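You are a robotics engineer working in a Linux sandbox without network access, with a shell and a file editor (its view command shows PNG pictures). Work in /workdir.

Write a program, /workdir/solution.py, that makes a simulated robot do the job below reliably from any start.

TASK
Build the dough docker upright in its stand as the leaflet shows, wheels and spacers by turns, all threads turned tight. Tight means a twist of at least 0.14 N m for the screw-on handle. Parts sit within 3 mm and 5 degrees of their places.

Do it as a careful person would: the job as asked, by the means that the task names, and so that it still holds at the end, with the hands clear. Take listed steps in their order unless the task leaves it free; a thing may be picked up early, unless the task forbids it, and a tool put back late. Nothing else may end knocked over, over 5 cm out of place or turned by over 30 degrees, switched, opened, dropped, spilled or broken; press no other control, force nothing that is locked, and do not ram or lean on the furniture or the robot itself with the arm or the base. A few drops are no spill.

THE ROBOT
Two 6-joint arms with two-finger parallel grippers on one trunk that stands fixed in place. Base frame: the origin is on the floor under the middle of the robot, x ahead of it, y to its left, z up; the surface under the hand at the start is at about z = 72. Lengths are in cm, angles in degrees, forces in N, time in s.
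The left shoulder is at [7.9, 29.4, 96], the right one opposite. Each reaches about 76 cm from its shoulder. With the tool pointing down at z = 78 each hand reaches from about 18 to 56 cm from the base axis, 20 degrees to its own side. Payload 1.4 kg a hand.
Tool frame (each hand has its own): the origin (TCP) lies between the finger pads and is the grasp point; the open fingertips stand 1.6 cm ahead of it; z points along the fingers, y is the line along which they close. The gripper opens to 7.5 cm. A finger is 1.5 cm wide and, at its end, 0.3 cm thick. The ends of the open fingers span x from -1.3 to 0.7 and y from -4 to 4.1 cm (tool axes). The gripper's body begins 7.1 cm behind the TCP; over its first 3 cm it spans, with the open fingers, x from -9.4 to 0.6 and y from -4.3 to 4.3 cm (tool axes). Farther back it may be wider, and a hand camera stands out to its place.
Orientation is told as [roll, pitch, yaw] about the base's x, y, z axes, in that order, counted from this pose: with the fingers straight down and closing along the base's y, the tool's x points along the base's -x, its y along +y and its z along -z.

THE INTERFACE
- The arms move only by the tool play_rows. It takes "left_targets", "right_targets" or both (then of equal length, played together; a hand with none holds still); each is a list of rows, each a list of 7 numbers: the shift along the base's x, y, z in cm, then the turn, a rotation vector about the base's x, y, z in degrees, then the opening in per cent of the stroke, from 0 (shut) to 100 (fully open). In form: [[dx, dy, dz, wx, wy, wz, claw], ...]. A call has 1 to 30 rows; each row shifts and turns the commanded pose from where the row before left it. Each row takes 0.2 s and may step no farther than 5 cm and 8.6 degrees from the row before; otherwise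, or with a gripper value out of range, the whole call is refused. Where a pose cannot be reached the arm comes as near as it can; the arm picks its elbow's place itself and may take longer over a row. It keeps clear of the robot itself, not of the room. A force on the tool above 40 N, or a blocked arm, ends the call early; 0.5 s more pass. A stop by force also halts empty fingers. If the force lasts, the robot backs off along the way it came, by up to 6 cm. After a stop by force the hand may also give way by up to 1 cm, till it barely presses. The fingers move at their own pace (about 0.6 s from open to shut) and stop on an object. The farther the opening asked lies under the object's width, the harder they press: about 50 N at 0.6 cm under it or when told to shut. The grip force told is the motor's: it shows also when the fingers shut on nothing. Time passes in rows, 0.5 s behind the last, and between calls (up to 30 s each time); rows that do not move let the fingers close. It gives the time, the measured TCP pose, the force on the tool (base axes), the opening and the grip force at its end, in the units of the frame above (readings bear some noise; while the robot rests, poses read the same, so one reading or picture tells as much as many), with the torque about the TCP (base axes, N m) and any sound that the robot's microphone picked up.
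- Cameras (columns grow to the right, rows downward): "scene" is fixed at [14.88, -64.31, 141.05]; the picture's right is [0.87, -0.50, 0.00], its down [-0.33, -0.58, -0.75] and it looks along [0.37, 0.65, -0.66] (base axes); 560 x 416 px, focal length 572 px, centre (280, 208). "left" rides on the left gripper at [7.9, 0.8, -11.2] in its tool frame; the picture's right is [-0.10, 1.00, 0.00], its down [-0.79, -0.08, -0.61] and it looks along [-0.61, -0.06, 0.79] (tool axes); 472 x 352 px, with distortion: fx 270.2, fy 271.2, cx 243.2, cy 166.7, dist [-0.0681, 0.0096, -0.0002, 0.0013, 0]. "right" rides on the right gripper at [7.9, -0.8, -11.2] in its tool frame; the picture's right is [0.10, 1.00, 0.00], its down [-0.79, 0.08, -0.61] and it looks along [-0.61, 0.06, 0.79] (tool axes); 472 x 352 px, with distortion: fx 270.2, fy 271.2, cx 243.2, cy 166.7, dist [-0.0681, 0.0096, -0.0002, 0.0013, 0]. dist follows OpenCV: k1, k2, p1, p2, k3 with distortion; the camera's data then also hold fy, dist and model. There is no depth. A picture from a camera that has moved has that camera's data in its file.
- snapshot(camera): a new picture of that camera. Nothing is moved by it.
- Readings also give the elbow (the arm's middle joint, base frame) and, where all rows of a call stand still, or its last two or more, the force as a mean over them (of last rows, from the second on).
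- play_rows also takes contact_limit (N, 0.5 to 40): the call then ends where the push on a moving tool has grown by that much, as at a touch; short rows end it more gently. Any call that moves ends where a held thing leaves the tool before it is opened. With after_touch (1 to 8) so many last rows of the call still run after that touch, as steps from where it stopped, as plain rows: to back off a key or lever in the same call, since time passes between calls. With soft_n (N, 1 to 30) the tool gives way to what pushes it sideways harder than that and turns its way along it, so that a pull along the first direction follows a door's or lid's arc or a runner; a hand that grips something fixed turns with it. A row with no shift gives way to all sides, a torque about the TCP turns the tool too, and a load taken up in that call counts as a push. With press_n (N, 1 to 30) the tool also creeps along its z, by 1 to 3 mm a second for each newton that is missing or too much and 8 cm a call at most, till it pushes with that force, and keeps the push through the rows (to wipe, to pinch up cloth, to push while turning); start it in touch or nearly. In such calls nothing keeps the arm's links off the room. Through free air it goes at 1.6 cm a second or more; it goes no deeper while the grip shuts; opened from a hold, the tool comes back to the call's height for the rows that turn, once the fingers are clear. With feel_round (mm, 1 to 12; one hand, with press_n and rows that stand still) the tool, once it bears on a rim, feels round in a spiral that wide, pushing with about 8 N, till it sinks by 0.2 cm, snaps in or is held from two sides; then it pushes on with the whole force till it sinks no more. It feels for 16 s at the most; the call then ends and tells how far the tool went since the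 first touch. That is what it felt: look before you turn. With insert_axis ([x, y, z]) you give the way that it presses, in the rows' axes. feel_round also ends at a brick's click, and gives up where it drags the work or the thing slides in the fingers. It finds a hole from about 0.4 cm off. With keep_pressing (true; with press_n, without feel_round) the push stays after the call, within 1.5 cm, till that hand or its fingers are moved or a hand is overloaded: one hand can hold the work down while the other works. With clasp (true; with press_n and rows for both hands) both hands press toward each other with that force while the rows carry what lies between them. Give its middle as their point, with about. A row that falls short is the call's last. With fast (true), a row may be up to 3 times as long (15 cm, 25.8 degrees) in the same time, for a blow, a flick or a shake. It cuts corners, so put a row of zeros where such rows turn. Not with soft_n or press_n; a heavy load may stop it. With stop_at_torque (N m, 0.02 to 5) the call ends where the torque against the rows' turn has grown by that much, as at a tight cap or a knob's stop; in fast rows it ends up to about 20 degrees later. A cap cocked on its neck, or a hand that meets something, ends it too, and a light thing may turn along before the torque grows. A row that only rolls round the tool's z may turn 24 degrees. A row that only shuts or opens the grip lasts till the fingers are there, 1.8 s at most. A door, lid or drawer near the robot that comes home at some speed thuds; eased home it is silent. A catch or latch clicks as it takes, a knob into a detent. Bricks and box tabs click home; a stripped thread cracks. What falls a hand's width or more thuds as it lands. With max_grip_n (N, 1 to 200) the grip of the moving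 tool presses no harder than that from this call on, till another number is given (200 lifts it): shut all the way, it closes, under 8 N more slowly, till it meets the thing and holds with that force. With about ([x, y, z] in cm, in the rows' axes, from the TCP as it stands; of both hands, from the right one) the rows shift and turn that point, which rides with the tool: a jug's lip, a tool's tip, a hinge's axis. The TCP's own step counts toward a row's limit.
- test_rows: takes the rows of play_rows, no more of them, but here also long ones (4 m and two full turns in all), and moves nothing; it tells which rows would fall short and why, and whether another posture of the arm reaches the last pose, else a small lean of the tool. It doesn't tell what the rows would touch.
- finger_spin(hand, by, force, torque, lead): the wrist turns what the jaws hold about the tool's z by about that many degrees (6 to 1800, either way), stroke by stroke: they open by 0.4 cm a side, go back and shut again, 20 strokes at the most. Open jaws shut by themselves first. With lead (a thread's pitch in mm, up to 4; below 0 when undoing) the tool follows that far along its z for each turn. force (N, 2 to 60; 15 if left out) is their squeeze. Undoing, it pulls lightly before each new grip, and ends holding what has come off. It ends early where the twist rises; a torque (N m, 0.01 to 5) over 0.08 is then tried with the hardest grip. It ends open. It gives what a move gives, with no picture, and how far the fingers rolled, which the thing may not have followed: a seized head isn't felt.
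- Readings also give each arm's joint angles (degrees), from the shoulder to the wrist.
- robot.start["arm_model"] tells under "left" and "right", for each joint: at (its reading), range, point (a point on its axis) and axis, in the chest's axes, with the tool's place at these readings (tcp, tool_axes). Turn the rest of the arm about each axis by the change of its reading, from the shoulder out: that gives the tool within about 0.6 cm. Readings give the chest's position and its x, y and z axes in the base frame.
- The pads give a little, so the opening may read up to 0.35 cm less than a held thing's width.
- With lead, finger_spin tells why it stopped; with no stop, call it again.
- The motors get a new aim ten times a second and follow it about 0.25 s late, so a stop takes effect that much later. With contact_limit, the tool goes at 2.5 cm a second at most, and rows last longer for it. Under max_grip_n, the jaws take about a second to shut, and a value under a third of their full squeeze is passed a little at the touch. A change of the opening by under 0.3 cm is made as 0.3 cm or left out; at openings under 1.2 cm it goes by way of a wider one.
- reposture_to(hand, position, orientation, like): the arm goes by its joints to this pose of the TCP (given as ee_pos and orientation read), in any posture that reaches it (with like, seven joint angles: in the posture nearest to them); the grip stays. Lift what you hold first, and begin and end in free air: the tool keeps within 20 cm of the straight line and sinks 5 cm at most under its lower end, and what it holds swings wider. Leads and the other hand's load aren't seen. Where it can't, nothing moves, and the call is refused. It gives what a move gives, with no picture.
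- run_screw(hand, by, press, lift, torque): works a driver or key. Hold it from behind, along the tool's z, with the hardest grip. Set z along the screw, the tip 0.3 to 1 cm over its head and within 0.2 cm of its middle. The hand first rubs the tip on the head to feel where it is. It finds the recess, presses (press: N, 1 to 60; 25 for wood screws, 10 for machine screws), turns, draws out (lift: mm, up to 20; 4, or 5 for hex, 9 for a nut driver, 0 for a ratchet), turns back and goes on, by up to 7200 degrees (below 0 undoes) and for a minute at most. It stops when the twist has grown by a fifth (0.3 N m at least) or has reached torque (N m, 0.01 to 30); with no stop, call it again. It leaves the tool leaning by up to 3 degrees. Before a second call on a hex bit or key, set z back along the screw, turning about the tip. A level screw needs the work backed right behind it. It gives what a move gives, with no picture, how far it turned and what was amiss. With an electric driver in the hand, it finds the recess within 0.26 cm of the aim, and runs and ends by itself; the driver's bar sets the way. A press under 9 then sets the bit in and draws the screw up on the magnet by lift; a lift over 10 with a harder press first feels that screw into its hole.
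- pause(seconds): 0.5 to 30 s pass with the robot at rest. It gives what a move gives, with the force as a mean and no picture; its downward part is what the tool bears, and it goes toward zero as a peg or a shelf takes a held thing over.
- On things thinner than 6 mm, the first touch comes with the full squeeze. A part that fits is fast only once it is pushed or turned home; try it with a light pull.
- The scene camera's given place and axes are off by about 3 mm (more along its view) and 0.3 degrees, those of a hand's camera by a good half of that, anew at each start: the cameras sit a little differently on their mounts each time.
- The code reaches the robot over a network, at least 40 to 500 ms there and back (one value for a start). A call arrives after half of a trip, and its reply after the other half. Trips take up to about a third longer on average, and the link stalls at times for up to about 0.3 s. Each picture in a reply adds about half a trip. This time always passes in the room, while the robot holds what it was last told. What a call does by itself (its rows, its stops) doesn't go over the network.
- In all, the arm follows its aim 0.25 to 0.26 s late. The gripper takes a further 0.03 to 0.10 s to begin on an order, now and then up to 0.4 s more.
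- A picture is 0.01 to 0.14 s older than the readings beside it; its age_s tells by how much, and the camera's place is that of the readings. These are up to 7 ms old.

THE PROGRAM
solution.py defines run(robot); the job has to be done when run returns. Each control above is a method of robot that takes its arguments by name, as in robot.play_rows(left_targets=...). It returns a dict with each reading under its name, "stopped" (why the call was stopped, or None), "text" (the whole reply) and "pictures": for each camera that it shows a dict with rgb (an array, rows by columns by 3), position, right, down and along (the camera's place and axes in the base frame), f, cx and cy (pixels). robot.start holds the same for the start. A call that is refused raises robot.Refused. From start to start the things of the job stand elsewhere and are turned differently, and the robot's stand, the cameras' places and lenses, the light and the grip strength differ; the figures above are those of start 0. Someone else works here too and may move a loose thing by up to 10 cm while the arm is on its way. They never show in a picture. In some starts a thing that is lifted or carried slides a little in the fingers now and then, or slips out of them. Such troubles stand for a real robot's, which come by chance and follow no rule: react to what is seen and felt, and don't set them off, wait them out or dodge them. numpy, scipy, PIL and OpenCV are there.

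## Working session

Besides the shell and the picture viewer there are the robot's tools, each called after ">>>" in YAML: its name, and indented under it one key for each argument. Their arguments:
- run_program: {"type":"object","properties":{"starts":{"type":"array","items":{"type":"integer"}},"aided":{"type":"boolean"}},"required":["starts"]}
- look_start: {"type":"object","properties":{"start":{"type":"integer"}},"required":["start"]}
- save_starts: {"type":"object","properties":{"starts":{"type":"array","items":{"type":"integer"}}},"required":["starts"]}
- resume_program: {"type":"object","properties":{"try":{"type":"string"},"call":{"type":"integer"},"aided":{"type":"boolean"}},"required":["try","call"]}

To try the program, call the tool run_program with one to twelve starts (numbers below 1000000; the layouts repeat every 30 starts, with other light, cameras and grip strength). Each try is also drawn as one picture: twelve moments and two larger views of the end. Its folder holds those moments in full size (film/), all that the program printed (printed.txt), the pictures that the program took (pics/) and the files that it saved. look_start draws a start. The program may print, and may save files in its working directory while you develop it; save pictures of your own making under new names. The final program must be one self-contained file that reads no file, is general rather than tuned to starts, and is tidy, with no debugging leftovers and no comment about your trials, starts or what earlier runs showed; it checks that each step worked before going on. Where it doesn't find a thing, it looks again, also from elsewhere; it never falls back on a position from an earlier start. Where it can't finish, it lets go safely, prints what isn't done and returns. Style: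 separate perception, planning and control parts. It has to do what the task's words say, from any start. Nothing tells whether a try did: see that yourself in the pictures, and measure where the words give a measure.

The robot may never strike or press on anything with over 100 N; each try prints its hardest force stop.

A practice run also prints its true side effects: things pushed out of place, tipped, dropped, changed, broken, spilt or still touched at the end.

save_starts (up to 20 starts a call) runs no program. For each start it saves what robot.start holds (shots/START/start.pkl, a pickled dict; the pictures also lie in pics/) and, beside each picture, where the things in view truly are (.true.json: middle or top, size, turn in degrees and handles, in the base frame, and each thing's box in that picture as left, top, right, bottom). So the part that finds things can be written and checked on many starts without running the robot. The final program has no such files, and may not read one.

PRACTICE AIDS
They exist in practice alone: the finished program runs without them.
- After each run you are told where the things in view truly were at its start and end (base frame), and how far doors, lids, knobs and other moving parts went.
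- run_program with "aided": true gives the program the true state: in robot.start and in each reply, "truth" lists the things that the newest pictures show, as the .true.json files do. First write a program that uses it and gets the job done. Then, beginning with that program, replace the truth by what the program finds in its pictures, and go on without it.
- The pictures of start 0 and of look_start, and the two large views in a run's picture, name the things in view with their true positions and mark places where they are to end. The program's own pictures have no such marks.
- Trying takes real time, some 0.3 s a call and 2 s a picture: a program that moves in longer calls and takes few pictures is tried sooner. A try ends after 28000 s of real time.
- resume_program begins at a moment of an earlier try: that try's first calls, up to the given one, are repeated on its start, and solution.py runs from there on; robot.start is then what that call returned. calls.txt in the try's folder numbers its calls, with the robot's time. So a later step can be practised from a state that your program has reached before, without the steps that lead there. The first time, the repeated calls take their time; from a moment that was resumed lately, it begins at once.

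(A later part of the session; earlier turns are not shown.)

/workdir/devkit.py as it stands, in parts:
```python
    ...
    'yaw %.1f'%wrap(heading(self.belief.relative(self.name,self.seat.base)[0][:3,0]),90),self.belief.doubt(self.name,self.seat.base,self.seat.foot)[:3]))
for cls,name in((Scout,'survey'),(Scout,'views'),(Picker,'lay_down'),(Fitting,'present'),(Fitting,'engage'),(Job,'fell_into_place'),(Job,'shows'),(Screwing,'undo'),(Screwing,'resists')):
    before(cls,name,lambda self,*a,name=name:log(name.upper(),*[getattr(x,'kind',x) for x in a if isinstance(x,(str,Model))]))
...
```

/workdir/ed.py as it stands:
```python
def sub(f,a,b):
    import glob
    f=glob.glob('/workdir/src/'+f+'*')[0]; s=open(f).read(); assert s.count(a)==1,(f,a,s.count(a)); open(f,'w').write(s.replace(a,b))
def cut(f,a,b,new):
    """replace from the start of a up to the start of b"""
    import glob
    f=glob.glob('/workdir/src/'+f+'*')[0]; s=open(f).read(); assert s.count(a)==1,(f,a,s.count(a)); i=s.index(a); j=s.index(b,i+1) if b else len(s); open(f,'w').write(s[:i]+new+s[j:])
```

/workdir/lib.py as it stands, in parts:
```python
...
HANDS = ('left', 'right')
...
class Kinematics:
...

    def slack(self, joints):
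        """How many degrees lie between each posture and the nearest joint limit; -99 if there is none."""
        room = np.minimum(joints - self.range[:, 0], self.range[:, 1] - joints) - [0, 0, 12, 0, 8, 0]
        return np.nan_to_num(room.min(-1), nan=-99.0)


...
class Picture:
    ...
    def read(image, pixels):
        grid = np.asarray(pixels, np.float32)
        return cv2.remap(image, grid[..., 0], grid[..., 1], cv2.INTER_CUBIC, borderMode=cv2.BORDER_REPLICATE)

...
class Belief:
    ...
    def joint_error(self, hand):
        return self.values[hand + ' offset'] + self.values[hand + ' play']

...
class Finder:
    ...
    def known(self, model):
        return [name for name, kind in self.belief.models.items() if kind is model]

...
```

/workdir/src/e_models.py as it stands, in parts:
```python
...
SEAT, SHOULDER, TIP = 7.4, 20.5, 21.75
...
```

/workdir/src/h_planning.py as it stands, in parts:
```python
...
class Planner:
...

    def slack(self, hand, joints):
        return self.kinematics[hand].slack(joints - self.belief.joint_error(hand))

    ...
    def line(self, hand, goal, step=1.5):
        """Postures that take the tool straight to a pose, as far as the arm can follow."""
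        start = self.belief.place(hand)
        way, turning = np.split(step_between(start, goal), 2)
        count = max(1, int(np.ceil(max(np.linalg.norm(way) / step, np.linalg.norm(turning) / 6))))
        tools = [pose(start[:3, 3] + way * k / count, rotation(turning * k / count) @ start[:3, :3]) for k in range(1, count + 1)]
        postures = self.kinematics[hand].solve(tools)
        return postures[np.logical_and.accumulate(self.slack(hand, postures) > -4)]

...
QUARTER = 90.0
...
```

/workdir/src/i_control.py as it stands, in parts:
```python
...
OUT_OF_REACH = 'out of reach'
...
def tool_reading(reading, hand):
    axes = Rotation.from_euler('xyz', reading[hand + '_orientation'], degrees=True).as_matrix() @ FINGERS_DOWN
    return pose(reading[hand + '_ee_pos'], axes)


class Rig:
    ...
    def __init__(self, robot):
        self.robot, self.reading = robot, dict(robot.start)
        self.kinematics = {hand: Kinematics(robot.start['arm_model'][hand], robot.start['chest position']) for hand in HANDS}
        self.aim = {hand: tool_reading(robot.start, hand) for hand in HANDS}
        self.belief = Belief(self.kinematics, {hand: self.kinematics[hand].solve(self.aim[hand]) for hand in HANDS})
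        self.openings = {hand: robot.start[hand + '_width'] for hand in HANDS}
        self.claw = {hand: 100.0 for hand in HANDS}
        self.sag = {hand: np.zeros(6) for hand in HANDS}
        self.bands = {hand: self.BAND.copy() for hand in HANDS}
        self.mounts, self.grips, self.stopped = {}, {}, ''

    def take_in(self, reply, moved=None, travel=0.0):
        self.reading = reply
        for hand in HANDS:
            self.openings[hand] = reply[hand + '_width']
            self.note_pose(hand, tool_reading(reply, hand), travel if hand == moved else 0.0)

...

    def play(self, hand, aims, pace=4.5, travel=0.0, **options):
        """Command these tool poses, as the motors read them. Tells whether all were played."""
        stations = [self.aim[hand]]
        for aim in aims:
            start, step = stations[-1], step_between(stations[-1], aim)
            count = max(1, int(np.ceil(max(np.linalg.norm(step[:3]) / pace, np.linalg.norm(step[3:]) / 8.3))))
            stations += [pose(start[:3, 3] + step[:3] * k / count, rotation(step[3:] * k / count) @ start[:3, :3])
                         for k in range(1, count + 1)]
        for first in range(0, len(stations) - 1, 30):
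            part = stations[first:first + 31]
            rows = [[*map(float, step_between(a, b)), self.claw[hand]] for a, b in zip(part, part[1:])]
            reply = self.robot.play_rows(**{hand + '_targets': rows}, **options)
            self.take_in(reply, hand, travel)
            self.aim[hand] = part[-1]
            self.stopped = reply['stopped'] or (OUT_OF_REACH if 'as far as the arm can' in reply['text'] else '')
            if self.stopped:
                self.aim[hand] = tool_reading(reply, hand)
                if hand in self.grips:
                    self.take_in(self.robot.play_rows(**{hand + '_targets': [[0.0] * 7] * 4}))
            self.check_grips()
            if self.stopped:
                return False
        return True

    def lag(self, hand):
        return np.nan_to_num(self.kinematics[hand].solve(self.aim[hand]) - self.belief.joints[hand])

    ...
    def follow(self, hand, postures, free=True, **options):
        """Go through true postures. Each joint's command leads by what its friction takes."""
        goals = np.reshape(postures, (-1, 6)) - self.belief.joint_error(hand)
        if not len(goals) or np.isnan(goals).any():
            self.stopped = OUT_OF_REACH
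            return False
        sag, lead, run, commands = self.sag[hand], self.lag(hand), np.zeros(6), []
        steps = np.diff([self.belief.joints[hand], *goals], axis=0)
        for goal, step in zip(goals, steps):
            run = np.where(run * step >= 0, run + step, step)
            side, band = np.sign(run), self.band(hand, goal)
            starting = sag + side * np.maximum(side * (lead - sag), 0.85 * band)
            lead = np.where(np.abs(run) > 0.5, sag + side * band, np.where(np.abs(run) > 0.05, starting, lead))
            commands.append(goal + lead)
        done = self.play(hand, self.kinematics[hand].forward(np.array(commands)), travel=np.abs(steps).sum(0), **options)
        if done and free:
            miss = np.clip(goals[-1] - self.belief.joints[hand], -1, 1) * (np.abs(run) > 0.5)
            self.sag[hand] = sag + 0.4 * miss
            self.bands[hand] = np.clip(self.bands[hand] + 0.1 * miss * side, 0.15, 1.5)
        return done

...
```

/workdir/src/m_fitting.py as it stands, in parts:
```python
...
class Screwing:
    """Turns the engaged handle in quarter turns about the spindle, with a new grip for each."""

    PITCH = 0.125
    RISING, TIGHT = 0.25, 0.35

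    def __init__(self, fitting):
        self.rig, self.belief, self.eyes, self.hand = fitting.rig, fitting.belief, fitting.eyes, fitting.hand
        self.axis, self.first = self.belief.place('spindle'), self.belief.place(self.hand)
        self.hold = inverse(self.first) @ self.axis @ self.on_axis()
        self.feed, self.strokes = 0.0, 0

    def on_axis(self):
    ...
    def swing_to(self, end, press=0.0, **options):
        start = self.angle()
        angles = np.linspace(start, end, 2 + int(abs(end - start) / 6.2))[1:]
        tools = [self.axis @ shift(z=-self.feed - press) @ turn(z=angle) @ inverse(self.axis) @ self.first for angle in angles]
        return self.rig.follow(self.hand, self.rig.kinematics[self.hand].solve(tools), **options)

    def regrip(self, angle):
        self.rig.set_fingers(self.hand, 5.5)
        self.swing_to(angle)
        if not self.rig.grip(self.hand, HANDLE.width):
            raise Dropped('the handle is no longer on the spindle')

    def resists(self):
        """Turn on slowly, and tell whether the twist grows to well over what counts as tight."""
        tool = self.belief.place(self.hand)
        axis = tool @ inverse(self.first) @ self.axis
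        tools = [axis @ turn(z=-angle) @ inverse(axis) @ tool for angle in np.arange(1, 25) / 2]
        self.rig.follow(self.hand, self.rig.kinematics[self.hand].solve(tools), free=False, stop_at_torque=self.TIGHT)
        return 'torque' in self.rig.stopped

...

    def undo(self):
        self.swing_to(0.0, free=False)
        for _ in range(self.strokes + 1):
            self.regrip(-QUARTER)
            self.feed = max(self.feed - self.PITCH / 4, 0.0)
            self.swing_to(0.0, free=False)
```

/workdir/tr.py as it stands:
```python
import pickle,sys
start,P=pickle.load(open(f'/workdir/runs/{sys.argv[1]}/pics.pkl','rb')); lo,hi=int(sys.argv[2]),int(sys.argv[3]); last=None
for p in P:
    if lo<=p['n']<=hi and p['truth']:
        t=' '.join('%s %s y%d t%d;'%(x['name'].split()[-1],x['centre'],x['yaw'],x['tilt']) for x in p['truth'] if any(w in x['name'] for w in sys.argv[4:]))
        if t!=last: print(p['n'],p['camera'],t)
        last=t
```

```bash
cd /workdir && cp -r src src_v5 && python3 - <<'E'
from ed import *
sub('i_',"""        self.mounts, self.grips, self.stopped = {}, {}, ''
""","""        self.mounts, self.grips, self.stopped, self.adrift = {}, {}, '', set(HANDS)
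""")
sub('i_',"""    def play(self, hand, aims,""","""    def anchor(self, hand):
        \"\"\"Command the pose that is read. At first, and after a row that fell short, the commanded pose is not known.\"\"\"
        position, orientation, joints = (self.reading[f'{hand}_{key}'] for key in ('ee_pos', 'orientation', 'joint angles'))
        with contextlib.suppress(self.robot.Refused):
            reply = self.robot.reposture_to(hand=hand, position=position, orientation=orientation, like=joints)
            self.aim[hand] = tool_reading(self.reading, hand)
            self.adrift.discard(hand)
            self.take_in(reply)

    def play(self, hand, aims,""")
sub('i_',"""            self.stopped = reply['stopped'] or (OUT_OF_REACH if 'as far as the arm can' in reply['text'] else '')
            if self.stopped:
""","""            self.stopped = reply['stopped'] or (OUT_OF_REACH if 'as far as the arm can' in reply['text'] else '')
            if self.stopped == OUT_OF_REACH:
                self.adrift.add(hand)
            if self.stopped:
""")
sub('i_',"""            self.stopped = OUT_OF_REACH
            return False
        sag,""","""            self.stopped = OUT_OF_REACH
            return False
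        if hand in self.adrift:
            self.anchor(hand)
        sag,""")
sub('i_',"""        if done and free:
            miss = np.clip(goals[-1] - self.belief.joints[hand], -1, 1) * (np.abs(run) > 0.5)
            self.sag[hand] = sag + 0.4 * miss
""","""        if done and free and hand not in self.adrift:
            miss = np.clip(goals[-1] - self.belief.joints[hand], -1, 1) * (np.abs(run) > 0.5)
            self.sag[hand] = np.clip(sag + 0.3 * miss, -1, 1)
""")
sub('i_',"""    def lag(self, hand):""","""    def twist(self, hand):
        return self.reading[hand + '_wrist_torque'][2]

    def lag(self, hand):""")
cut('m_',"    def resists(self):","    def undo(self):",'''    def creep(self):
        """Turn on in small steps, and tell whether the twist grows to well over what counts as tight."""
        for angle in self.angle() - 1.5 * np.arange(1, 11):
            self.swing_to(angle, 0.05, free=False)
            if self.rig.twist(self.hand) > self.TIGHT:
                return True
        return False

    def tighten(self, strokes):
        """Tells whether the handle came tight within so many strokes. Once the twist rises, a fast one would drag the stand round."""
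        stiff = False
        for _ in range(strokes):
            for _ in range(3):
                if stiff and self.creep():
                    return True
                through = self.angle() < -QUARTER or self.swing_to(-QUARTER, 0.05, free=False, stop_at_torque=self.RISING)
                stiff = not through or self.rig.twist(self.hand) > self.STIFF
                if through:
                    break
            self.strokes += 1
            self.feed = min(self.feed + self.PITCH / 4, TIP - SHOULDER - 0.45)
            self.regrip(0.0)
        return False

''')
sub('m_',"RISING, TIGHT = 0.25, 0.35","STIFF, RISING, TIGHT = 0.17, 0.25, 0.45")
sub('b_','''    def slack(self, joints):
        """How many degrees lie between each posture and the nearest joint limit; -99 if there is none."""
        room = np.minimum(joints - self.range[:, 0], self.range[:, 1] - joints) - [0, 0, 12, 0, 8, 0]''','''    def slack(self, joints, reserve=1.0):
        """How many degrees lie between each posture and the nearest joint limit, less a reserve near singular postures."""
        room = np.minimum(joints - self.range[:, 0], self.range[:, 1] - joints) - reserve * np.array([0, 0, 12, 0, 8, 0])''')
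sub('h_','''    def slack(self, hand, joints):
        return self.kinematics[hand].slack(joints - self.belief.joint_error(hand))''','''    def slack(self, hand, joints, reserve=1.0):
        return self.kinematics[hand].slack(joints - self.belief.joint_error(hand), reserve)''')
sub('h_',"self.slack(hand, postures) > -4)]","self.slack(hand, postures, 0.6) > 0.5)]")
E
sed -i "s/(Screwing,'resists')/(Screwing,'creep')/" devkit.py; head -30 src/a_geometry.py; awk '$1>=481 && $1<=560' runs/027_start99/log.txt | grep -v ' see ' | cut -c1-170
```

```text
import collections
import copy
import functools
import itertools

import cv2
import numpy as np
from scipy import ndimage
from scipy.spatial import ConvexHull
from scipy.spatial.transform import Rotation

# ======================================================================================
# Geometry. Lengths are in cm, angles in degrees, poses are 4 x 4 matrices.
# ======================================================================================

UP = np.array([0.0, 0.0, 1.0])
FINGERS_DOWN = np.diag([-1.0, 1.0, -1.0])


def unit(v):
    v = np.asarray(v, float)
    return v / (np.linalg.norm(v, axis=-1, keepdims=True) + 1e-12)


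def rotation(vector):
    return cv2.Rodrigues(np.radians(np.asarray(vector, float)))[0]


def rotation_vector(matrix):
    return Rotation.from_matrix(matrix[:3, :3]).as_rotvec(degrees=True)
 481  540.3   go visit left [ 30.04  33.02 100.91] miss [ 0.04  0.02 -0.09] F [ 1.3 -0.7 -2.3] Tz 0.04 w 6.93
 481  540.3 STEP handle 9
 481  540.3 VIEWS handle
 481  540.3 PICK handle right cost 2.04 [ 24.3  -12.13  74.21] slope 1 tilt 14 
 482  543.4   go visit right [ 23.74 -12.47  80.03] miss [-0.11 -0.1  -0.02] F [0.7 0.3 1.1] Tz 0.07 w 4.2
 484  544.8   go straight right [ 23.77 -12.46  78.5 ] miss [-0.08 -0.1  -0.07] F [-1.2  0.1  1. ] Tz -0.01 w 4.2
 485  545.7   go straight right [ 23.92 -12.41  76.68] miss [ 0.08 -0.04  0.11] F [-1.8 -0.5  2.4] Tz 0.0 w 4.2
 487  547.0   go straight right [ 23.56 -12.62  75.36] miss [ 0.01  0.05 -0.11] F [ 2.3  1.6 -1.6] Tz -0.03 w 4.2
 488  547.7   go trim right [ 23.24 -12.82  75.15] miss [-0.31 -0.18 -0.02] F [0.9 0.  1.3] Tz 0.0 w 4.2
 489  548.5   go trim right [ 23.46 -12.76  75.13] miss [-0.1  -0.09 -0.05] F [ 0.9  0.5 -1.7] Tz 0.02 w 4.2
 491  550.3   grip right True 2.34
 492  551.7   go straight right [ 23.67 -12.64  80.08] miss [ 0.22  0.09 -0.04] F [ 0.4 -0.9 -2.4] Tz 0.05 w 2.34
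 493  551.7 HELD handle [-0.11  0.01 -0.08  0.   -0.47 -0.  ] [ 0.26 -0.33  0.12 -1.61 -1.25 -2.31]
 493  551.7 PRESENT
 494  557.5   go visit right [ 38.91   4.96 100.58] miss [-0.12  0.03 -0.4 ] F [-5.1 -2.5 -1.6] Tz -0.03 w 2.34
 496  560.8   go visit left [28.05 15.03 90.87] miss [-0.01 -0.21 -0.02] F [-0.5  0.5 -0.6] Tz 0.1 w 7.5
 498  564.1   go visit left [30.22  7.19 96.3 ] miss [-0.03 -0.04 -0.09] F [ 1.4 -0.2  1.8] Tz -0.07 w 7.5
 499  564.1 ENGAGE
 500  565.3   go straight right [38.86  4.63 98.18] miss [ 0.17 -0.18 -0.42] F [1.1 0.6 0.6] Tz -0.04 w 2.34
 501  566.1   go trim right [38.75  4.81 98.22] miss [ 0.05 -0.02 -0.14] F [ 2.4  1.2 -2.4] Tz -0.01 w 2.34
 503  566.1  OFF keep_in_sight [ 0.12 -0.17  0.51] tilt 0.6 yaw -9.3 [0.06 0.15 0.05]
 504  567.6   go trim right [38.41  4.69 98.04] miss [-0.17 -0.19 -0.1 ] F [-1.2 -0.3  1.8] Tz -0.01 w 2.34
 505  568.4   go trim right [38.66  4.89 98.05] miss [ 0.12 -0.01 -0.08] F [ 3.2  1.3 -1.1] Tz 0.0 w 2.34
 506  569.2   go trim right [38.45  4.88 98.32] miss [-0.1  -0.    0.23] F [ 1.3  0.8 -1.9] Tz -0.03 w 2.34
 507  569.9   go trim right [38.5   4.95 98.23] miss [-0.05  0.06  0.09] F [ 0.1 -1.1  1.1] Tz 0.05 w 2.34
 509  569.9  OFF keep_in_sight [0.15 0.22 0.6 ] tilt 0.4 yaw 13.7 [0.05 0.12 0.04]
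 510  571.2   go trim right [38.48  4.69 97.77] miss [-0.16 -0.16 -0.32] F [-3.3 -1.1  0.8] Tz -0.07 w 2.34
 511  572.0   go trim right [38.62  4.88 98.35] miss [0.01 0.   0.25] F [ 2.7  0.9 -3. ] Tz 0.01 w 2.34
 512  572.8   go trim right [38.65  4.86 98.23] miss [ 0.02 -0.02  0.15] F [-2.8 -1.1  0.7] Tz -0.04 w 2.34
 514  572.8  OFF keep_in_sight [0.18 0.15 0.66] tilt 0.7 yaw 3.8 [0.04 0.11 0.03]
 515  574.2   go trim right [38.52  4.76 97.82] miss [-0.2  -0.08 -0.26] F [-1.5  0.6  0.4] Tz -0.06 w 2.34
 516  575.0   go trim right [38.57  4.85 97.76] miss [-0.13  0.01 -0.32] F [ 0.2  1.1 -3.1] Tz 0.04 w 2.34
 517  575.7   go trim right [38.69  4.88 98.58] miss [-0.01  0.04  0.49] F [ 4.8  1.3 -1.9] Tz 0.06 w 2.34
 518  576.5   go trim right [38.71  4.74 98.08] miss [ 0.02 -0.11 -0.  ] F [-2.5  0.   1.3] Tz -0.08 w 2.34
 520  576.5  OFF keep_in_sight [0.11 0.19 0.49] tilt 0.7 yaw -2.4 [0.04 0.1  0.03]
 521  577.8   go trim right [38.63  4.72 97.98] miss [-0.11 -0.09 -0.09] F [-3.7 -0.8  0.5] Tz -0.01 w 2.34
 522  578.6   go trim right [38.7   4.77 98.02] miss [-0.01 -0.05 -0.06] F [ 1.8  1.6 -1.7] Tz 0.03 w 2.34
 524  578.6  OFF keep_in_sight [0.16 0.01 0.35] tilt 0.8 yaw -12.2 [0.05 0.09 0.03]
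 525  580.2   go trim right [38.66  4.65 98.07] miss [-0.06 -0.14  0.02] F [ 2.1  1.3 -0.4] Tz -0.07 w 2.34
 526  581.0   go trim right [38.67  4.8  98.01] miss [-0.02  0.    0.  ] F [ 2.   0.6 -0.4] Tz 0.02 w 2.34
 528  581.0  OFF keep_in_sight [ 0.14 -0.02  0.45] tilt 0.8 yaw -10.8 [0.05 0.08 0.03]
 529  582.5   go trim right [38.76  4.59 98.2 ] miss [ 0.05 -0.22  0.08] F [ 2.6  2.5 -1.9] Tz -0.03 w 2.34
 530  583.3   go trim right [38.76  4.76 98.05] miss [ 0.08 -0.07  0.01] F [-1.1 -0.6  0.5] Tz 0.04 w 2.34
 531  584.1   go trim right [38.71  4.8  98.05] miss [ 0.02 -0.03  0.  ] F [-0.2 -0.3  0.6] Tz 0.06 w 2.34
 533  584.1  OFF keep_in_sight [ 0.16 -0.03  0.47] tilt 1.1 yaw -15.2 [0.04 0.08 0.03]
 534  586.0   go lower right [38.76  4.81 96.34] miss [-0.13 -0.14 -0.52] F [-1.8 -1.6 -0.2] Tz 0.03 w 2.34
 536  586.0  OFF engage [ 0.13  0.08 -1.32] tilt 2.6 yaw -5.6 [0.05 0.08 0.03]
 538  595.5   go visit left [ 22.6   49.83 101.16] miss [-0.4  -0.18  0.16] F [-1.8 -2.2 -0.3] Tz 0.01 w 7.5
 539  599.1   go swing_to right [38.02  6.09 96.45] miss [0.02 0.11 0.22] F [ 0.3 -3.5 -0.4] Tz 0.07 w 2.34
 541  603.8   go swing_to right [38.96  4.97 96.28] miss [ 0.17 -0.02  0.03] F [-5.3 -1.5 -0.2] Tz -0.09 w 5.52
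 542  605.0   grip right False 0.0
 542  605.0 SAY the handle is no longer on the spindle.
 542  605.0 FELL_INTO_PLACE handle
 544  607.7   go straight right [39.73 -1.9  97.48] miss [ 0.01 -0.    0.07] F [ 0.1  2.1 -2.4] Tz -0.08 w 7.5
 545  610.5   go visit left [ 30.2   33.13 101.03] miss [0.2  0.13 0.03] F [4.3 1.  2.1] Tz 0.09 w 7.5
 546  615.2   go visit right [ 29.97 -33.   100.95] miss [-0.03 -0.01 -0.05] F [ 0.6  0.5 -1.1] Tz 0.03 w 7.5
 546  615.2 VIEWS handle
 547  618.0   go visit left [31.1  13.31 95.  ] miss [-0.08 -0.3   0.13] F [-0.6 -0.6  0.8] Tz -0.05 w 7.5
 548  618.0    find handle [24.75 -6.5  74.6 ] 0.57 NO
 548  618.0    find handle [42.75 -6.   74.6 ] 0.67 NO
 549  622.6   go visit left [ 29.78  33.1  100.79] miss [-0.22  0.1  -0.21] F [ 3.  -0.6  0.2] Tz 0.03 w 7.5
 550  626.0   go visit right [30.48 -3.84 85.8 ] miss [-0.27  0.1  -0.11] F [ 1.4 -0.4  2. ] Tz 0.04 w 7.5
 551  626.0    find handle [41.75 -8.5  74.6 ] 0.53 NO
 551  626.0    find handle [47.75 -5.25 74.6 ] 0.80 ok
 551  626.0 PICK handle right cost 1.84 [47.75 -4.46 73.19] slope 0 tilt 0 
 552  633.4   go visit right [47.37 -3.95 78.99] miss [0.44 0.14 0.1 ] F [-9.  -5.7  0.2] Tz 0.05 w 4.2
 554  634.7   go straight right [46.94 -4.24 77.78] miss [ 0.19 -0.02 -0.04] F [5.1 1.  0.1] Tz 0.03 w 4.2
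 555  635.7   go straight right [46.73 -4.12 75.89] miss [-0.02  0.1   0.07] F [1.1 0.  1.7] Tz 0.02 w 4.2
 557  636.7   go straight right [46.52 -4.33 74.24] miss [-0.24 -0.11 -0.36] F [-5.5 -2.8  1.8] Tz -0.03 w 4.2
 558  637.5   go trim right [46.9  -4.08 74.37] miss [0.15 0.12 0.06] F [-1.6 -1.5 -0.5] Tz 0.01 w 4.2
 559  638.3   go trim right [46.54 -4.3  74.33] miss [-0.2  -0.13  0.01] F [-2.9 -2.   1.1] Tz 0.0 w 4.2
 560  639.0   go trim right [46.84 -4.12 74.31] miss [0.1  0.07 0.01] F [-2.3 -0.4  0.2] Tz -0.02 w 4.2
```

```bash
cd /workdir && sed -i 's/^import collections$/import collections\nimport contextlib/' src/a_geometry.py && cat ov.py; awk '$1>=490 && $1<=538' runs/027_start99/log.txt | grep ' see ' | cut -c1-170; python3 tr.py 027_start99 480 560 handle spindle; python3 ov.py 027_start99 495 497 498 502 503 532 533 535 536
```

```text
"""ov.py run call... : overlays of the pictures taken at these calls -> v/a.png"""
exec(open('dbg.py').read())
import sys,glob
def load_run(run):
    d='runs/'+run; start,P=pickle.load(open(d+'/pics.pkl','rb'))
    F=sorted([f for f in glob.glob(d+'/pics/*.png') if int(f.split('/')[-1].split('_')[0])>0],key=lambda f:int(f.split('/')[-1].split('_')[0]))
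    if len(F)!=len(P): print('files',len(F),'pics',len(P))
    for p,f in zip(P[::-1],F[::-1]) if len(F)>len(P) else zip(P,F): p['file']=f
    return start,P
def rgb_of(run,p): return cv2.imread(p['file'])
if __name__=='__main__':
    run=sys.argv[1]; start,P=load_run(run); P={p['n']:p for p in P}; ims=[]; args=sys.argv[2:]; crop='c' in args; raw='r' in args
    for n in [int(a) for a in args if a.isdigit()]:
        p=P[n]; sc=4 if crop else 1.35; im=cv2.resize(rgb_of(run,p),None,fx=sc,fy=sc,interpolation=cv2.INTER_CUBIC)
        for name,px,ok in [] if raw else p['marks']:
            for u in np.float32(px): cv2.circle(im,tuple(np.round(((u+.5)*sc-.5)*16).astype(int)),10 if crop else 5,(0,255,0) if ok else (0,0,255),-1,cv2.LINE_AA,4)
        if crop:
            c=np.float32(p['marks'][-1][1]).mean(0) if 'f' not in args else np.float32(p['marks'][0][1]).mean(0); im=cv2.getRectSubPix(im,(640,480),tuple(float(v) for v in c*sc))
        ims.append(im)
    mont(ims,'v/a.png',2,1,[a for a in args if a.isdigit()])
 490  548.5    see right handle NO 0.45/0.52 len 466 share 1.00 surp 1 [-0.2  -0.07 -0.18  0.91 -6.17  0.  ]
 493  551.7    see right handle NO 0.44/0.60 len 102 share 0.29 surp 7 [-1.41 -0.    0.53  0.23 10.55 -0.35]
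 495  557.5    see right handle NO 0.33/0.63 len 97 share 0.28 surp 6 [-1.45 -0.04  0.3   0.17 10.69  0.05]
 495  557.5    see right spindle NO 0.48/0.53 len 76 share 0.10 surp 2 [ 0.06  0.07 -0.02 -1.57  1.64  0.37]
 497  560.8    see left left ok 0.92 len 219 share 1.00 surp 0 [ 0.02  0.01 -0.02  0.06 -0.03 -0.01]
 497  560.8    see left stand ok 0.84 len 686 share 0.91 surp 3 [-0.3  -0.23  0.01 -0.16  0.19 -0.19]
 497  560.8    see left board 0 ok 0.91 len 410 share 0.73 surp 1 [ 0.09 -0.02  0.02 -0.01 -0.1   0.12]
 497  560.8    see left board 1 ok 0.99 len 167 share 0.21 surp 1 [ 0.01 -0.04  0.02  0.02 -0.04  0.04]
 497  560.8    see left spindle ok 0.80 len 168 share 0.54 surp 1 [ 0.01 -0.02  0.01  0.09  0.04  3.23]
 499  564.1    see left spindle ok 0.81 len 202 share 0.44 surp 3 [ 0.21 -0.08  0.25 -0.38  0.13  1.66]
 499  564.1    see left handle ok 0.61/0.52 len 166 share 0.66 surp 11 [ 0.01  0.55 -0.22  1.16 -6.29  3.16]
 503  566.1    see left handle ok 0.65/0.64 len 219 share 0.87 surp 1 [-0.4   0.04  0.27 -2.04 -1.85  0.08]
 503  566.1    see left spindle ok 0.78 len 202 share 0.44 surp 3 [-0.03  0.2  -0.05  0.29  0.09  1.25]
 503  566.1    see right handle NO 0.29/0.63 len 99 share 0.29 surp 16 [-1.39 -0.36  0.76 -0.94 18.68 -1.83]
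 503  566.1    see right spindle ok 0.70/0.86 len 124 share 0.16 surp 6 [ 0.49 -0.19  0.49 -0.47 -0.49 -0.02]
 503  566.1    see left handle ok 0.65/0.64 len 219 share 0.87 surp 1 [-0.4   0.04  0.27 -2.04 -1.85  0.08]
 503  566.1    see left spindle ok 0.78 len 203 share 0.44 surp 2 [-0.04  0.2  -0.05  0.24  0.13 -0.9 ]
 503  566.1    see right handle GONE 0.29 len 384 share 0.83 surp 10 [-0.18  0.24  0.26  0.18  0.4   1.56]
 503  566.1    see right spindle ok 0.70 len 81 share 0.10 surp 4 [ 0.51 -0.2   0.3  -0.32 -0.67  1.2 ]
 509  569.9    see left handle ok 0.65/0.65 len 226 share 0.88 surp 2 [-0.06 -0.18 -0.04  0.23  0.15 -0.39]
 509  569.9    see left spindle ok 0.83 len 202 share 0.44 surp 0 [-0.01  0.02  0.01 -0.01  0.03 -0.58]
 509  569.9    see right handle GONE 0.24/0.67 len 96 share 0.28 surp 16 [-1.2  -0.43  0.66 -1.37 16.93 -1.57]
 509  569.9    see right spindle ok 0.79 len 82 share 0.10 surp 3 [ 0.07  0.08  0.09 -0.03 -0.11  2.48]
 514  572.8    see left handle ok 0.64/0.61 len 224 share 0.88 surp 1 [-0.02 -0.12 -0.03 -0.03  0.12 -0.17]
 514  572.8    see left spindle ok 0.82 len 202 share 0.44 surp 0 [ 0.02  0.04 -0.02  0.15  0.01  0.11]
 514  572.8    see right handle GONE 0.25/0.66 len 89 share 0.27 surp 14 [-1.21 -0.27  0.51 -0.63 18.44 -3.35]
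 514  572.8    see right spindle ok 0.73/0.73 len 79 share 0.10 surp 0 [0.01 0.03 0.02 0.09 0.   0.44]
 520  576.5    see left handle ok 0.68/0.67 len 224 share 0.88 surp 0 [-0.05 -0.08 -0.15 -0.03  0.32  0.3 ]
 520  576.5    see left spindle ok 0.80 len 205 share 0.44 surp 1 [-0.02  0.05  0.01  0.17  0.03  3.09]
 520  576.5    see right handle GONE 0.22/0.70 len 92 share 0.28 surp 13 [-1.18 -0.2   0.63 -0.55 18.11 -4.11]
 520  576.5    see right spindle ok 0.68/0.69 len 85 share 0.10 surp 1 [ 0.16 -0.15  0.03 -0.03 -0.48  1.33]
 524  578.6    see left handle ok 0.64/0.68 len 222 share 0.88 surp 1 [ 0.02  0.18  0.13 -1.46 -1.34  0.58]
 524  578.6    see left spindle ok 0.80 len 202 share 0.44 surp 1 [-0.02  0.06  0.02  0.1   0.03 -1.52]
 524  578.6    see right handle GONE 0.24/0.68 len 89 share 0.27 surp 15 [-1.23 -0.28  0.51 -0.87 16.97 -3.25]
 524  578.6    see right spindle ok 0.71/0.84 len 146 share 0.19 surp 6 [ 0.13 -0.02  0.16  0.   -0.23 -3.99]
 524  578.6    see left handle ok 0.64/0.68 len 222 share 0.88 surp 1 [ 0.02  0.18  0.13 -1.46 -1.34  0.58]
 524  578.6    see left spindle ok 0.80 len 205 share 0.44 surp 1 [-0.03  0.08  0.02  0.2   0.08  2.48]
 524  578.6    see right handle GONE 0.24 len 364 share 0.80 surp 4 [-0.01  0.05  0.07 -0.11  0.41  0.6 ]
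 524  578.6    see right spindle ok 0.72 len 93 share 0.11 surp 2 [ 0.13  0.    0.07 -0.11 -0.17 -2.04]
 528  581.0    see left handle ok 0.65/0.66 len 222 share 0.88 surp 0 [-0.02 -0.01  0.11 -0.96 -1.11 -0.2 ]
 528  581.0    see left spindle ok 0.83 len 203 share 0.44 surp 1 [ 0.01  0.07 -0.03  0.16  0.02 -0.01]
 528  581.0    see right handle GONE 0.27/0.61 len 86 share 0.27 surp 15 [-1.2  -0.27  0.48 -0.52 19.47 -3.38]
 528  581.0    see right spindle ok 0.70/0.79 len 138 share 0.17 surp 1 [ 0.03 -0.    0.05 -0.78  0.24 -2.31]
 528  581.0    see left handle ok 0.65/0.66 len 222 share 0.88 surp 0 [-0.02 -0.01  0.11 -0.96 -1.11 -0.2 ]
 528  581.0    see left spindle ok 0.83 len 204 share 0.44 surp 1 [ 0.    0.08 -0.04  0.25  0.08  2.64]
 528  581.0    see right handle GONE 0.27 len 364 share 0.80 surp 6 [0.07 0.05 0.07 0.24 0.02 0.49]
 528  581.0    see right spindle ok 0.71 len 90 share 0.11 surp 1 [ 0.01  0.11  0.01 -0.15 -0.08  3.09]
 533  584.1    see left handle ok 0.65/0.67 len 226 share 0.89 surp 1 [ 0.05 -0.11  0.05 -1.57 -0.92 -1.32]
 533  584.1    see left spindle ok 0.83 len 204 share 0.44 surp 1 [ 0.03  0.07 -0.05  0.18  0.01  2.55]
 533  584.1    see right handle GONE 0.22/0.66 len 89 share 0.27 surp 13 [-1.19 -0.22  0.58 -0.89 17.51 -3.21]
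 533  584.1    see right spindle ok 0.81 len 87 share 0.11 surp 0 [-0.05  0.08 -0.01  0.09  0.09  0.86]
 536  586.0    see left handle ok 0.56/0.56 len 226 share 0.87 surp 2 [ 0.07 -0.18 -0.07  0.06  0.33 -0.  ]
 536  586.0    see left spindle ok 0.88 len 159 share 0.35 surp 0 [ 0.03 -0.    0.02  0.07 -0.13 -0.52]
 536  586.0    see right handle NO 0.36/0.45 len 222 share 0.49 surp 6 [-0.02 -0.26  0.37 -2.89 -4.54 -3.03]
 536  586.0    see right spindle ok 0.94 len 95 share 0.13 surp 2 [ 0.08  0.03  0.07 -0.29 -0.25  2.33]
483 right spindle [38.7, 5.0, 84.1] y-41 t0; handle [25.2, -11.8, 74.2] y46 t90;
493 right spindle [38.7, 5.0, 84.1] y-41 t0; handle [25.5, -11.8, 79.1] y-79 t90;
495 right spindle [38.7, 5.0, 84.1] y-41 t0; handle [38.6, 5.5, 102.7] y-84 t173;
499 left spindle [38.7, 5.0, 84.1] y-41 t0; handle [38.6, 5.6, 102.7] y-84 t173;
502 left spindle [38.7, 5.0, 84.1] y-41 t0; handle [38.5, 5.0, 100.3] y-85 t176;
508 left spindle [38.7, 5.0, 84.1] y-41 t0; handle [38.3, 5.3, 100.5] y-85 t177;
513 left spindle [38.7, 5.0, 84.1] y-41 t0; handle [38.4, 5.3, 100.5] y-85 t177;
519 left spindle [38.7, 5.0, 84.1] y-41 t0; handle [38.4, 5.3, 100.4] y-85 t177;
523 left spindle [38.7, 5.0, 84.1] y-41 t0; handle [38.5, 5.2, 100.2] y-85 t176;
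527 left spindle [38.7, 5.0, 84.1] y-41 t0; handle [38.5, 5.2, 100.3] y-86 t176;
532 left spindle [38.7, 5.0, 84.1] y-41 t0; handle [38.6, 5.2, 100.4] y-86 t177;
535 left spindle [38.7, 5.0, 84.1] y-41 t0; handle [38.7, 5.3, 98.7] y-86 t174;
548 left spindle [38.7, 5.0, 84.1] y-41 t0; handle [47.4, -5.3, 73.2] y154 t90;Traceback (most recent call last):
  File "/workdir/ov.py", line 14, in <module>
    p=P[n]; sc=4 if crop else 1.35; im=cv2.resize(rgb_of(run,p),None,fx=sc,fy=sc,interpolation=cv2.INTER_CUBIC)
      ~^^^
KeyError: 498
```

View /workdir/v/a.png

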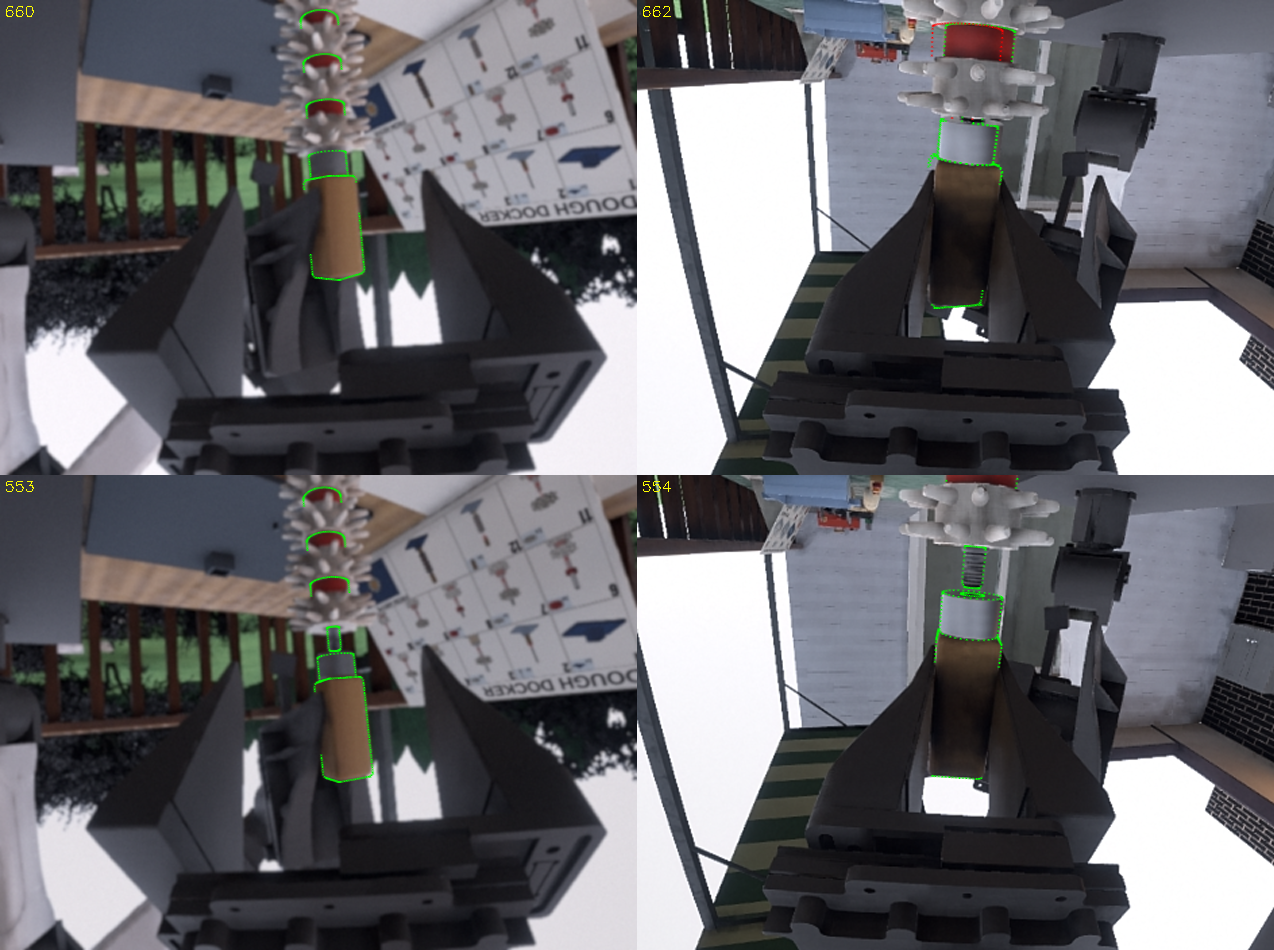

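```bash
cd /workdir && python3 ov.py 027_start99 483 486 490 499 502 503; python3 tr.py 027_start99 0 30 handle | head -3;  python3 tr.py 027_start99 560 680 handle | tail -3; grep -n 'handle' runs/027_start99/log.txt | head -40 | cut -c1-150; sed -n '/^HANDLE/,/^[A-Z]* =/p' src/e_models.py; cat src/e_models.py | sed -n 1,147p
```

```text
6 right handle [25.2, -11.8, 74.2] y43 t90;
572 right handle [38.8, 5.0, 98.8] y-83 t1;
576 left handle [38.9, 5.0, 98.2] y-83 t1;
676 left handle [38.5, 5.1, 97.5] y-85 t1;
18:   6   10.4    find handle [ 25.25 -11.5   74.6 ] 0.88 ok
28:   8   17.1    see right handle ok 0.63/0.64 len 219 share 1.00 surp 1 [ 0.19  0.16  0.54 -2.3  -2.68  0.81]
48:  13   28.6    see left handle ok 0.72/0.74 len 153 share 1.00 surp 1 [ 0.21  0.23 -0.12 -1.33 -2.45 -3.22]
81:  20   42.3    see left handle ok 0.79 len 207 share 0.86 surp 0 [ 0.   -0.    0.05  0.03  0.29 -0.1 ]
110:  27   54.6    see right handle ok 0.84 len 194 share 0.67 surp 1 [-0.05 -0.03 -0.12 -0.1   0.01  0.14]
257: 107  152.4    see right handle ok 0.89 len 148 share 0.24 surp 2 [-0.02  0.01 -0.03  0.11 -0.3  -0.24]
560: 287  320.3    see left handle ok 0.60/0.62 len 50 share 0.24 surp 0 [ 0.05  0.1  -0.11 -0.37  2.84  1.72]
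757: 402  453.9    see right handle NO 0.38/0.45 len 168 share 0.72 surp 6 [-1.49 -0.14 -0.03  9.31 -3.   -3.59]
886: 481  540.3 STEP handle 9
887: 481  540.3 VIEWS handle
888: 481  540.3 PICK handle right cost 2.04 [ 24.3  -12.13  74.21] slope 1 tilt 14 
892: 483  543.4    see right handle ok 0.59/0.59 len 373 share 1.00 surp 4 [ 0.03  0.06  0.2  -0.11 -0.26 -0.01]
895: 486  545.7    see right handle ok 0.57/0.66 len 368 share 1.00 surp 2 [ 0.3   0.14  0.19 -0.8   6.76 -0.41]
899: 490  548.5    see right handle NO 0.45/0.52 len 466 share 1.00 surp 1 [-0.2  -0.07 -0.18  0.91 -6.17  0.  ]
902: 493  551.7    see right handle NO 0.44/0.60 len 102 share 0.29 surp 7 [-1.41 -0.    0.53  0.23 10.55 -0.35]
903: 493  551.7 HELD handle [-0.11  0.01 -0.08  0.   -0.47 -0.  ] [ 0.26 -0.33  0.12 -1.61 -1.25 -2.31]
906: 495  557.5    see right handle NO 0.33/0.63 len 97 share 0.28 surp 6 [-1.45 -0.04  0.3   0.17 10.69  0.05]
916: 499  564.1    see left handle ok 0.61/0.52 len 166 share 0.66 surp 11 [ 0.01  0.55 -0.22  1.16 -6.29  3.16]
920: 503  566.1    see left handle ok 0.65/0.64 len 219 share 0.87 surp 1 [-0.4   0.04  0.27 -2.04 -1.85  0.08]
922: 503  566.1    see right handle NO 0.29/0.63 len 99 share 0.29 surp 16 [-1.39 -0.36  0.76 -0.94 18.68 -1.83]
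924: 503  566.1    see left handle ok 0.65/0.64 len 219 share 0.87 surp 1 [-0.4   0.04  0.27 -2.04 -1.85  0.08]
926: 503  566.1    see right handle GONE 0.29 len 384 share 0.83 surp 10 [-0.18  0.24  0.26  0.18  0.4   1.56]
933: 509  569.9    see left handle ok 0.65/0.65 len 226 share 0.88 surp 2 [-0.06 -0.18 -0.04  0.23  0.15 -0.39]
935: 509  569.9    see right handle GONE 0.24/0.67 len 96 share 0.28 surp 16 [-1.2  -0.43  0.66 -1.37 16.93 -1.57]
941: 514  572.8    see left handle ok 0.64/0.61 len 224 share 0.88 surp 1 [-0.02 -0.12 -0.03 -0.03  0.12 -0.17]
943: 514  572.8    see right handle GONE 0.25/0.66 len 89 share 0.27 surp 14 [-1.21 -0.27  0.51 -0.63 18.44 -3.35]
950: 520  576.5    see left handle ok 0.68/0.67 len 224 share 0.88 surp 0 [-0.05 -0.08 -0.15 -0.03  0.32  0.3 ]
952: 520  576.5    see right handle GONE 0.22/0.70 len 92 share 0.28 surp 13 [-1.18 -0.2   0.63 -0.55 18.11 -4.11]
957: 524  578.6    see left handle ok 0.64/0.68 len 222 share 0.88 surp 1 [ 0.02  0.18  0.13 -1.46 -1.34  0.58]
959: 524  578.6    see right handle GONE 0.24/0.68 len 89 share 0.27 surp 15 [-1.23 -0.28  0.51 -0.87 16.97 -3.25]
961: 524  578.6    see left handle ok 0.64/0.68 len 222 share 0.88 surp 1 [ 0.02  0.18  0.13 -1.46 -1.34  0.58]
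963: 524  578.6    see right handle GONE 0.24 len 364 share 0.80 surp 4 [-0.01  0.05  0.07 -0.11  0.41  0.6 ]
968: 528  581.0    see left handle ok 0.65/0.66 len 222 share 0.88 surp 0 [-0.02 -0.01  0.11 -0.96 -1.11 -0.2 ]
970: 528  581.0    see right handle GONE 0.27/0.61 len 86 share 0.27 surp 15 [-1.2  -0.27  0.48 -0.52 19.47 -3.38]
972: 528  581.0    see left handle ok 0.65/0.66 len 222 share 0.88 surp 0 [-0.02 -0.01  0.11 -0.96 -1.11 -0.2 ]
974: 528  581.0    see right handle GONE 0.27 len 364 share 0.80 surp 6 [0.07 0.05 0.07 0.24 0.02 0.49]
980: 533  584.1    see left handle ok 0.65/0.67 len 226 share 0.89 surp 1 [ 0.05 -0.11  0.05 -1.57 -0.92 -1.32]
982: 533  584.1    see right handle GONE 0.22/0.66 len 89 share 0.27 surp 13 [-1.19 -0.22  0.58 -0.89 17.51 -3.21]
986: 536  586.0    see left handle ok 0.56/0.56 len 226 share 0.87 surp 2 [ 0.07 -0.18 -0.07  0.06  0.33 -0.  ]
988: 536  586.0    see right handle NO 0.36/0.45 len 222 share 0.49 surp 6 [-0.02 -0.26  0.37 -2.89 -4.54 -3.03]
HANDLE_LENGTH = 7.4
MOUTH = shift(x=HANDLE_LENGTH / 2) @ turn(y=-90)


# ======================================================================================
# Perception, part 2: what the things and the grippers look like.
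# ======================================================================================

TABLE = 72.0
BOARD_HEIGHT = 1.0
SOCKET_TOP, SOCKET_FLOOR = 5.2, 1.2
SOCKET_DEPTH = SOCKET_TOP - SOCKET_FLOOR
SOCKET, GRIP = 2.5, 2.4
SEAT, SHOULDER, TIP = 7.4, 20.5, 21.75
HANDLE_LENGTH = 7.4
MOUTH = shift(x=HANDLE_LENGTH / 2) @ turn(y=-90)
WHEEL_HEIGHT, SPACER_HEIGHT = 1.8, 1.0
PEG_ON_BOARD = np.array([5.0, 6.2])


class Model:
    """A kind of thing: its shape for the eyes, its blocks for the planner, and the width by which it is held.

    shape_aloft: its shape off the table, where what lies behind a white thing may be brighter still.
    gaps: how far from its sides the open fingers may pass, the best first.
    rest: the height of its origin over the ground. slide: how far it may slide down in the fingers and still be held.
    """

    def __init__(self, kind, shape, blocks=(), height=0.0, width=0.0, gaps=(0.9, 0.5)):
        self.kind, self.shape, self.blocks = kind, shape, list(blocks)
        self.height, self.width, self.gaps = height, width, gaps
        self.rest, self.slide = (0.0, 2.5) if kind == 'spindle' else (height / 2, 0.0)
        self.shape_aloft = shape.untinted() if kind == 'wheel' else shape
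        self.skin = shape.points[np.unique(np.round(shape.points / 0.8), axis=0, return_index=True)[1]]


def stand_model():
    solids = [prism(rectangle(16, 12), 0, SOCKET_FLOOR, 'blue'), prism(rectangle(4.3, 4.3), SOCKET_FLOOR, SOCKET_TOP)]
    shape = Shape(solids, [(rectangle(SOCKET, SOCKET), shift(z=SOCKET_TOP))], spacing=0.25)
    return Model('stand', shape, [box(16, 12, 0, SOCKET_FLOOR), box(4.3, 4.3, 0, SOCKET_TOP)])


def board_model():
    shape = Shape([prism(rectangle(32, 27), 0, BOARD_HEIGHT, 'slate', creases=False)], spacing=0.4)
    return Model('board', shape, [box(32, 27, 0, BOARD_HEIGHT)])


def bore(half):
    return [(circle(0.54), turn(x=flip) @ shift(z=half)) for flip in (0, 180)]


def wheel_model():
    half = WHEEL_HEIGHT / 2
    spike = stack([(circle(0.27, 8), 1.47), (circle(0.16, 8), 2.73)], 'white', creases=False)
    spikes = [spike.moved(turn(z=18 * k) @ shift(z=-0.505 * (-1) ** k) @ turn(y=90)) for k in range(20)]
    shape = Shape([prism(circle(1.52), -half, half, 'white'), *spikes], bore(half), spacing=0.2)
    return Model('wheel', shape, [drum(2.75, -half, half)], WHEEL_HEIGHT, 5.4)


def spacer_model():
    half = SPACER_HEIGHT / 2
    shape = Shape([prism(circle(1.2), -half, half, 'red')], bore(half))
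    return Model('spacer', shape, [drum(1.2, -half, half)], SPACER_HEIGHT, 2.4)


def stack_top(count):
    return SEAT + sum(ring.height for ring in RINGS[:count])


def wooden_grip(bottom, top):
    end, side = rectangle(GRIP - 0.3, GRIP - 0.3, 0.1), rectangle(GRIP, GRIP, 0.25)
    return stack([(end, bottom), (side, bottom + 0.15), (side, top - 0.15), (end, top)], 'wood', creases=False)


def spindle_model(count):
    """The spindle with so many rings on it."""
    top = stack_top(count)
    thread = stack([(circle(0.375), SHOULDER - 0.1), (circle(0.375), TIP - 0.07), (circle(0.29), TIP + 0.07)], 'plain', creases=False)
    solids = [wooden_grip(0, SEAT - 0.4), prism(circle(1.15), SEAT - 0.4, SEAT), thread]
    solids += [prism(circle(0.5), top, SHOULDER)] if top < SHOULDER - 0.3 else []
    for k, ring in enumerate(RINGS[:count]):
        radius, material = (1.2, 'red') if ring is SPACER else (1.52, None)
        solids.append(prism(circle(radius), stack_top(k), stack_top(k + 1), material))
    blocks = [box(GRIP, GRIP, 0, SEAT), drum(0.8, SEAT, TIP)] + [drum(2.75, SEAT, top)] * (count > 0)
    return Model('spindle', Shape(solids), blocks, TIP, 1.0, [2.0])


def handle_model():
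    """The handle as it lies, with x toward its mouth."""
    solids = [wooden_grip(1.45, HANDLE_LENGTH), prism(circle(1.12), 0, 1.45)]
    shape = Shape([solid.moved(MOUTH) for solid in solids], [(circle(0.43), MOUTH @ turn(x=180))])
    return Model('handle', shape, [box(HANDLE_LENGTH, GRIP, -GRIP / 2, GRIP / 2)], GRIP, GRIP)


def holder_model():
    return Model('holder', Shape([prism(rectangle(3.6, 3.6), 0, 2.5, 'dark')], spacing=0.3), [box(3.8, 3.8, 0, 2.6)])


def peg_model():
    return Model('peg', Shape([prism(circle(0.3, 8), 0, 1)]), [drum(0.6, 0, 1.3)])


STAND, BOARD, WHEEL, SPACER = stand_model(), board_model(), wheel_model(), spacer_model()
RINGS = [WHEEL, SPACER] * 4 + [WHEEL]
SPINDLE, HANDLE, HOLDER, PEG = spindle_model(0), handle_model(), holder_model(), peg_model()


def loft(*layers):
    """The convex body spanned by rectangles, each given as z, least and most x, least and most y."""
    return Solid([[x, y, z] for z, x0, x1, y0, y1 in layers for x in (x0, x1) for y in (y0, y1)], creases=False)


class Gripper:
    """The gripper of one hand at one opening, in tool axes. CORNER is the lowest point of tilted fingers.

    margins: how far the robot keeps each point of body_skin from its own body.
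    """

    FINGER = [loft((1.6, -0.57, 0.54, 0.03, 0.29), (0.4, -1.67, 0.54, 0.03, 0.5), (-1.0, -2.6, 0.54, 0.03, 0.76)),
              loft((-1.0, -2.6, 0.54, 0, 0.76), (-3.2, -4.3, 0.65, 0, 1.5), (-5.4, -4.3, 0.65, 0, 2.5)),
              loft((-3.2, -4.3, -4, 0, 1.5), (-5.2, -9.4, -4, 0, 2.4), (-7.2, -9.4, 0.65, 0, 2.5), (-5.4, -4, 0.65, 0, 2.5))]
    CORNER = np.array([0.54, 0.0, 1.6])

    def __init__(self, hand, opening):
        y = 0.8 if hand == 'left' else -0.8
        sides = [pose([0, side * opening / 2, 0], np.diag([1, side, 1])) for side in (1, -1)]
        self.fingers = [solid.moved(side) for solid in self.FINGER for side in sides]
        self.body = [loft((-5.7, -9.4, 0.6, -4, 4), (-7.1, -9.4, 0.6, -4.6, 4.6), (-10.1, -9.4, 0.6, -4.6, 4.6)),
                     prism(circle(3.0, 12) + [-4.4, 0], -19, -10),
                     loft((-11.3, -2, 8, y - 0.7, y + 0.7), (-14, -2, 8, y - 0.7, y + 0.7)),
                     loft((-10.6, 7, 10.6, y - 1.3, y + 1.3), (-14.2, 7, 10.6, y - 1.3, y + 1.3))]
        self.finger_skin = np.vstack([solid.skin(0.7 if k < 2 else 1.8) for k, solid in enumerate(self.fingers)])
        skins = [solid.skin(1.6) for solid in self.body]
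        self.body_skin, self.margins = np.vstack(skins), np.repeat([2.0, 1.0, 1.0, 0.0], [len(skin) for skin in skins])
        self.blocks = [box(5, opening + 2, -4, 1.6).moved(shift(x=-1.8)),
                       box(10, max(opening + 5, 9.2), -10.1, -4).moved(shift(x=-4.4)),
                       drum(3.2, -19, -10).moved(shift(x=-4.4)), box(12, 2.6, -14.2, -10.6).moved(shift(4.6, y))]


@functools.lru_cache(maxsize=None)
def gripper(hand, quarters):
    return Gripper(hand, quarters / 4)


def gripper_at(hand, opening):
    return gripper(hand, round(4 * opening))


OPEN_FINGERTIPS = Shape(gripper_at('left', STROKE).fingers[:2], spacing=0.12, above=-0.9)
```

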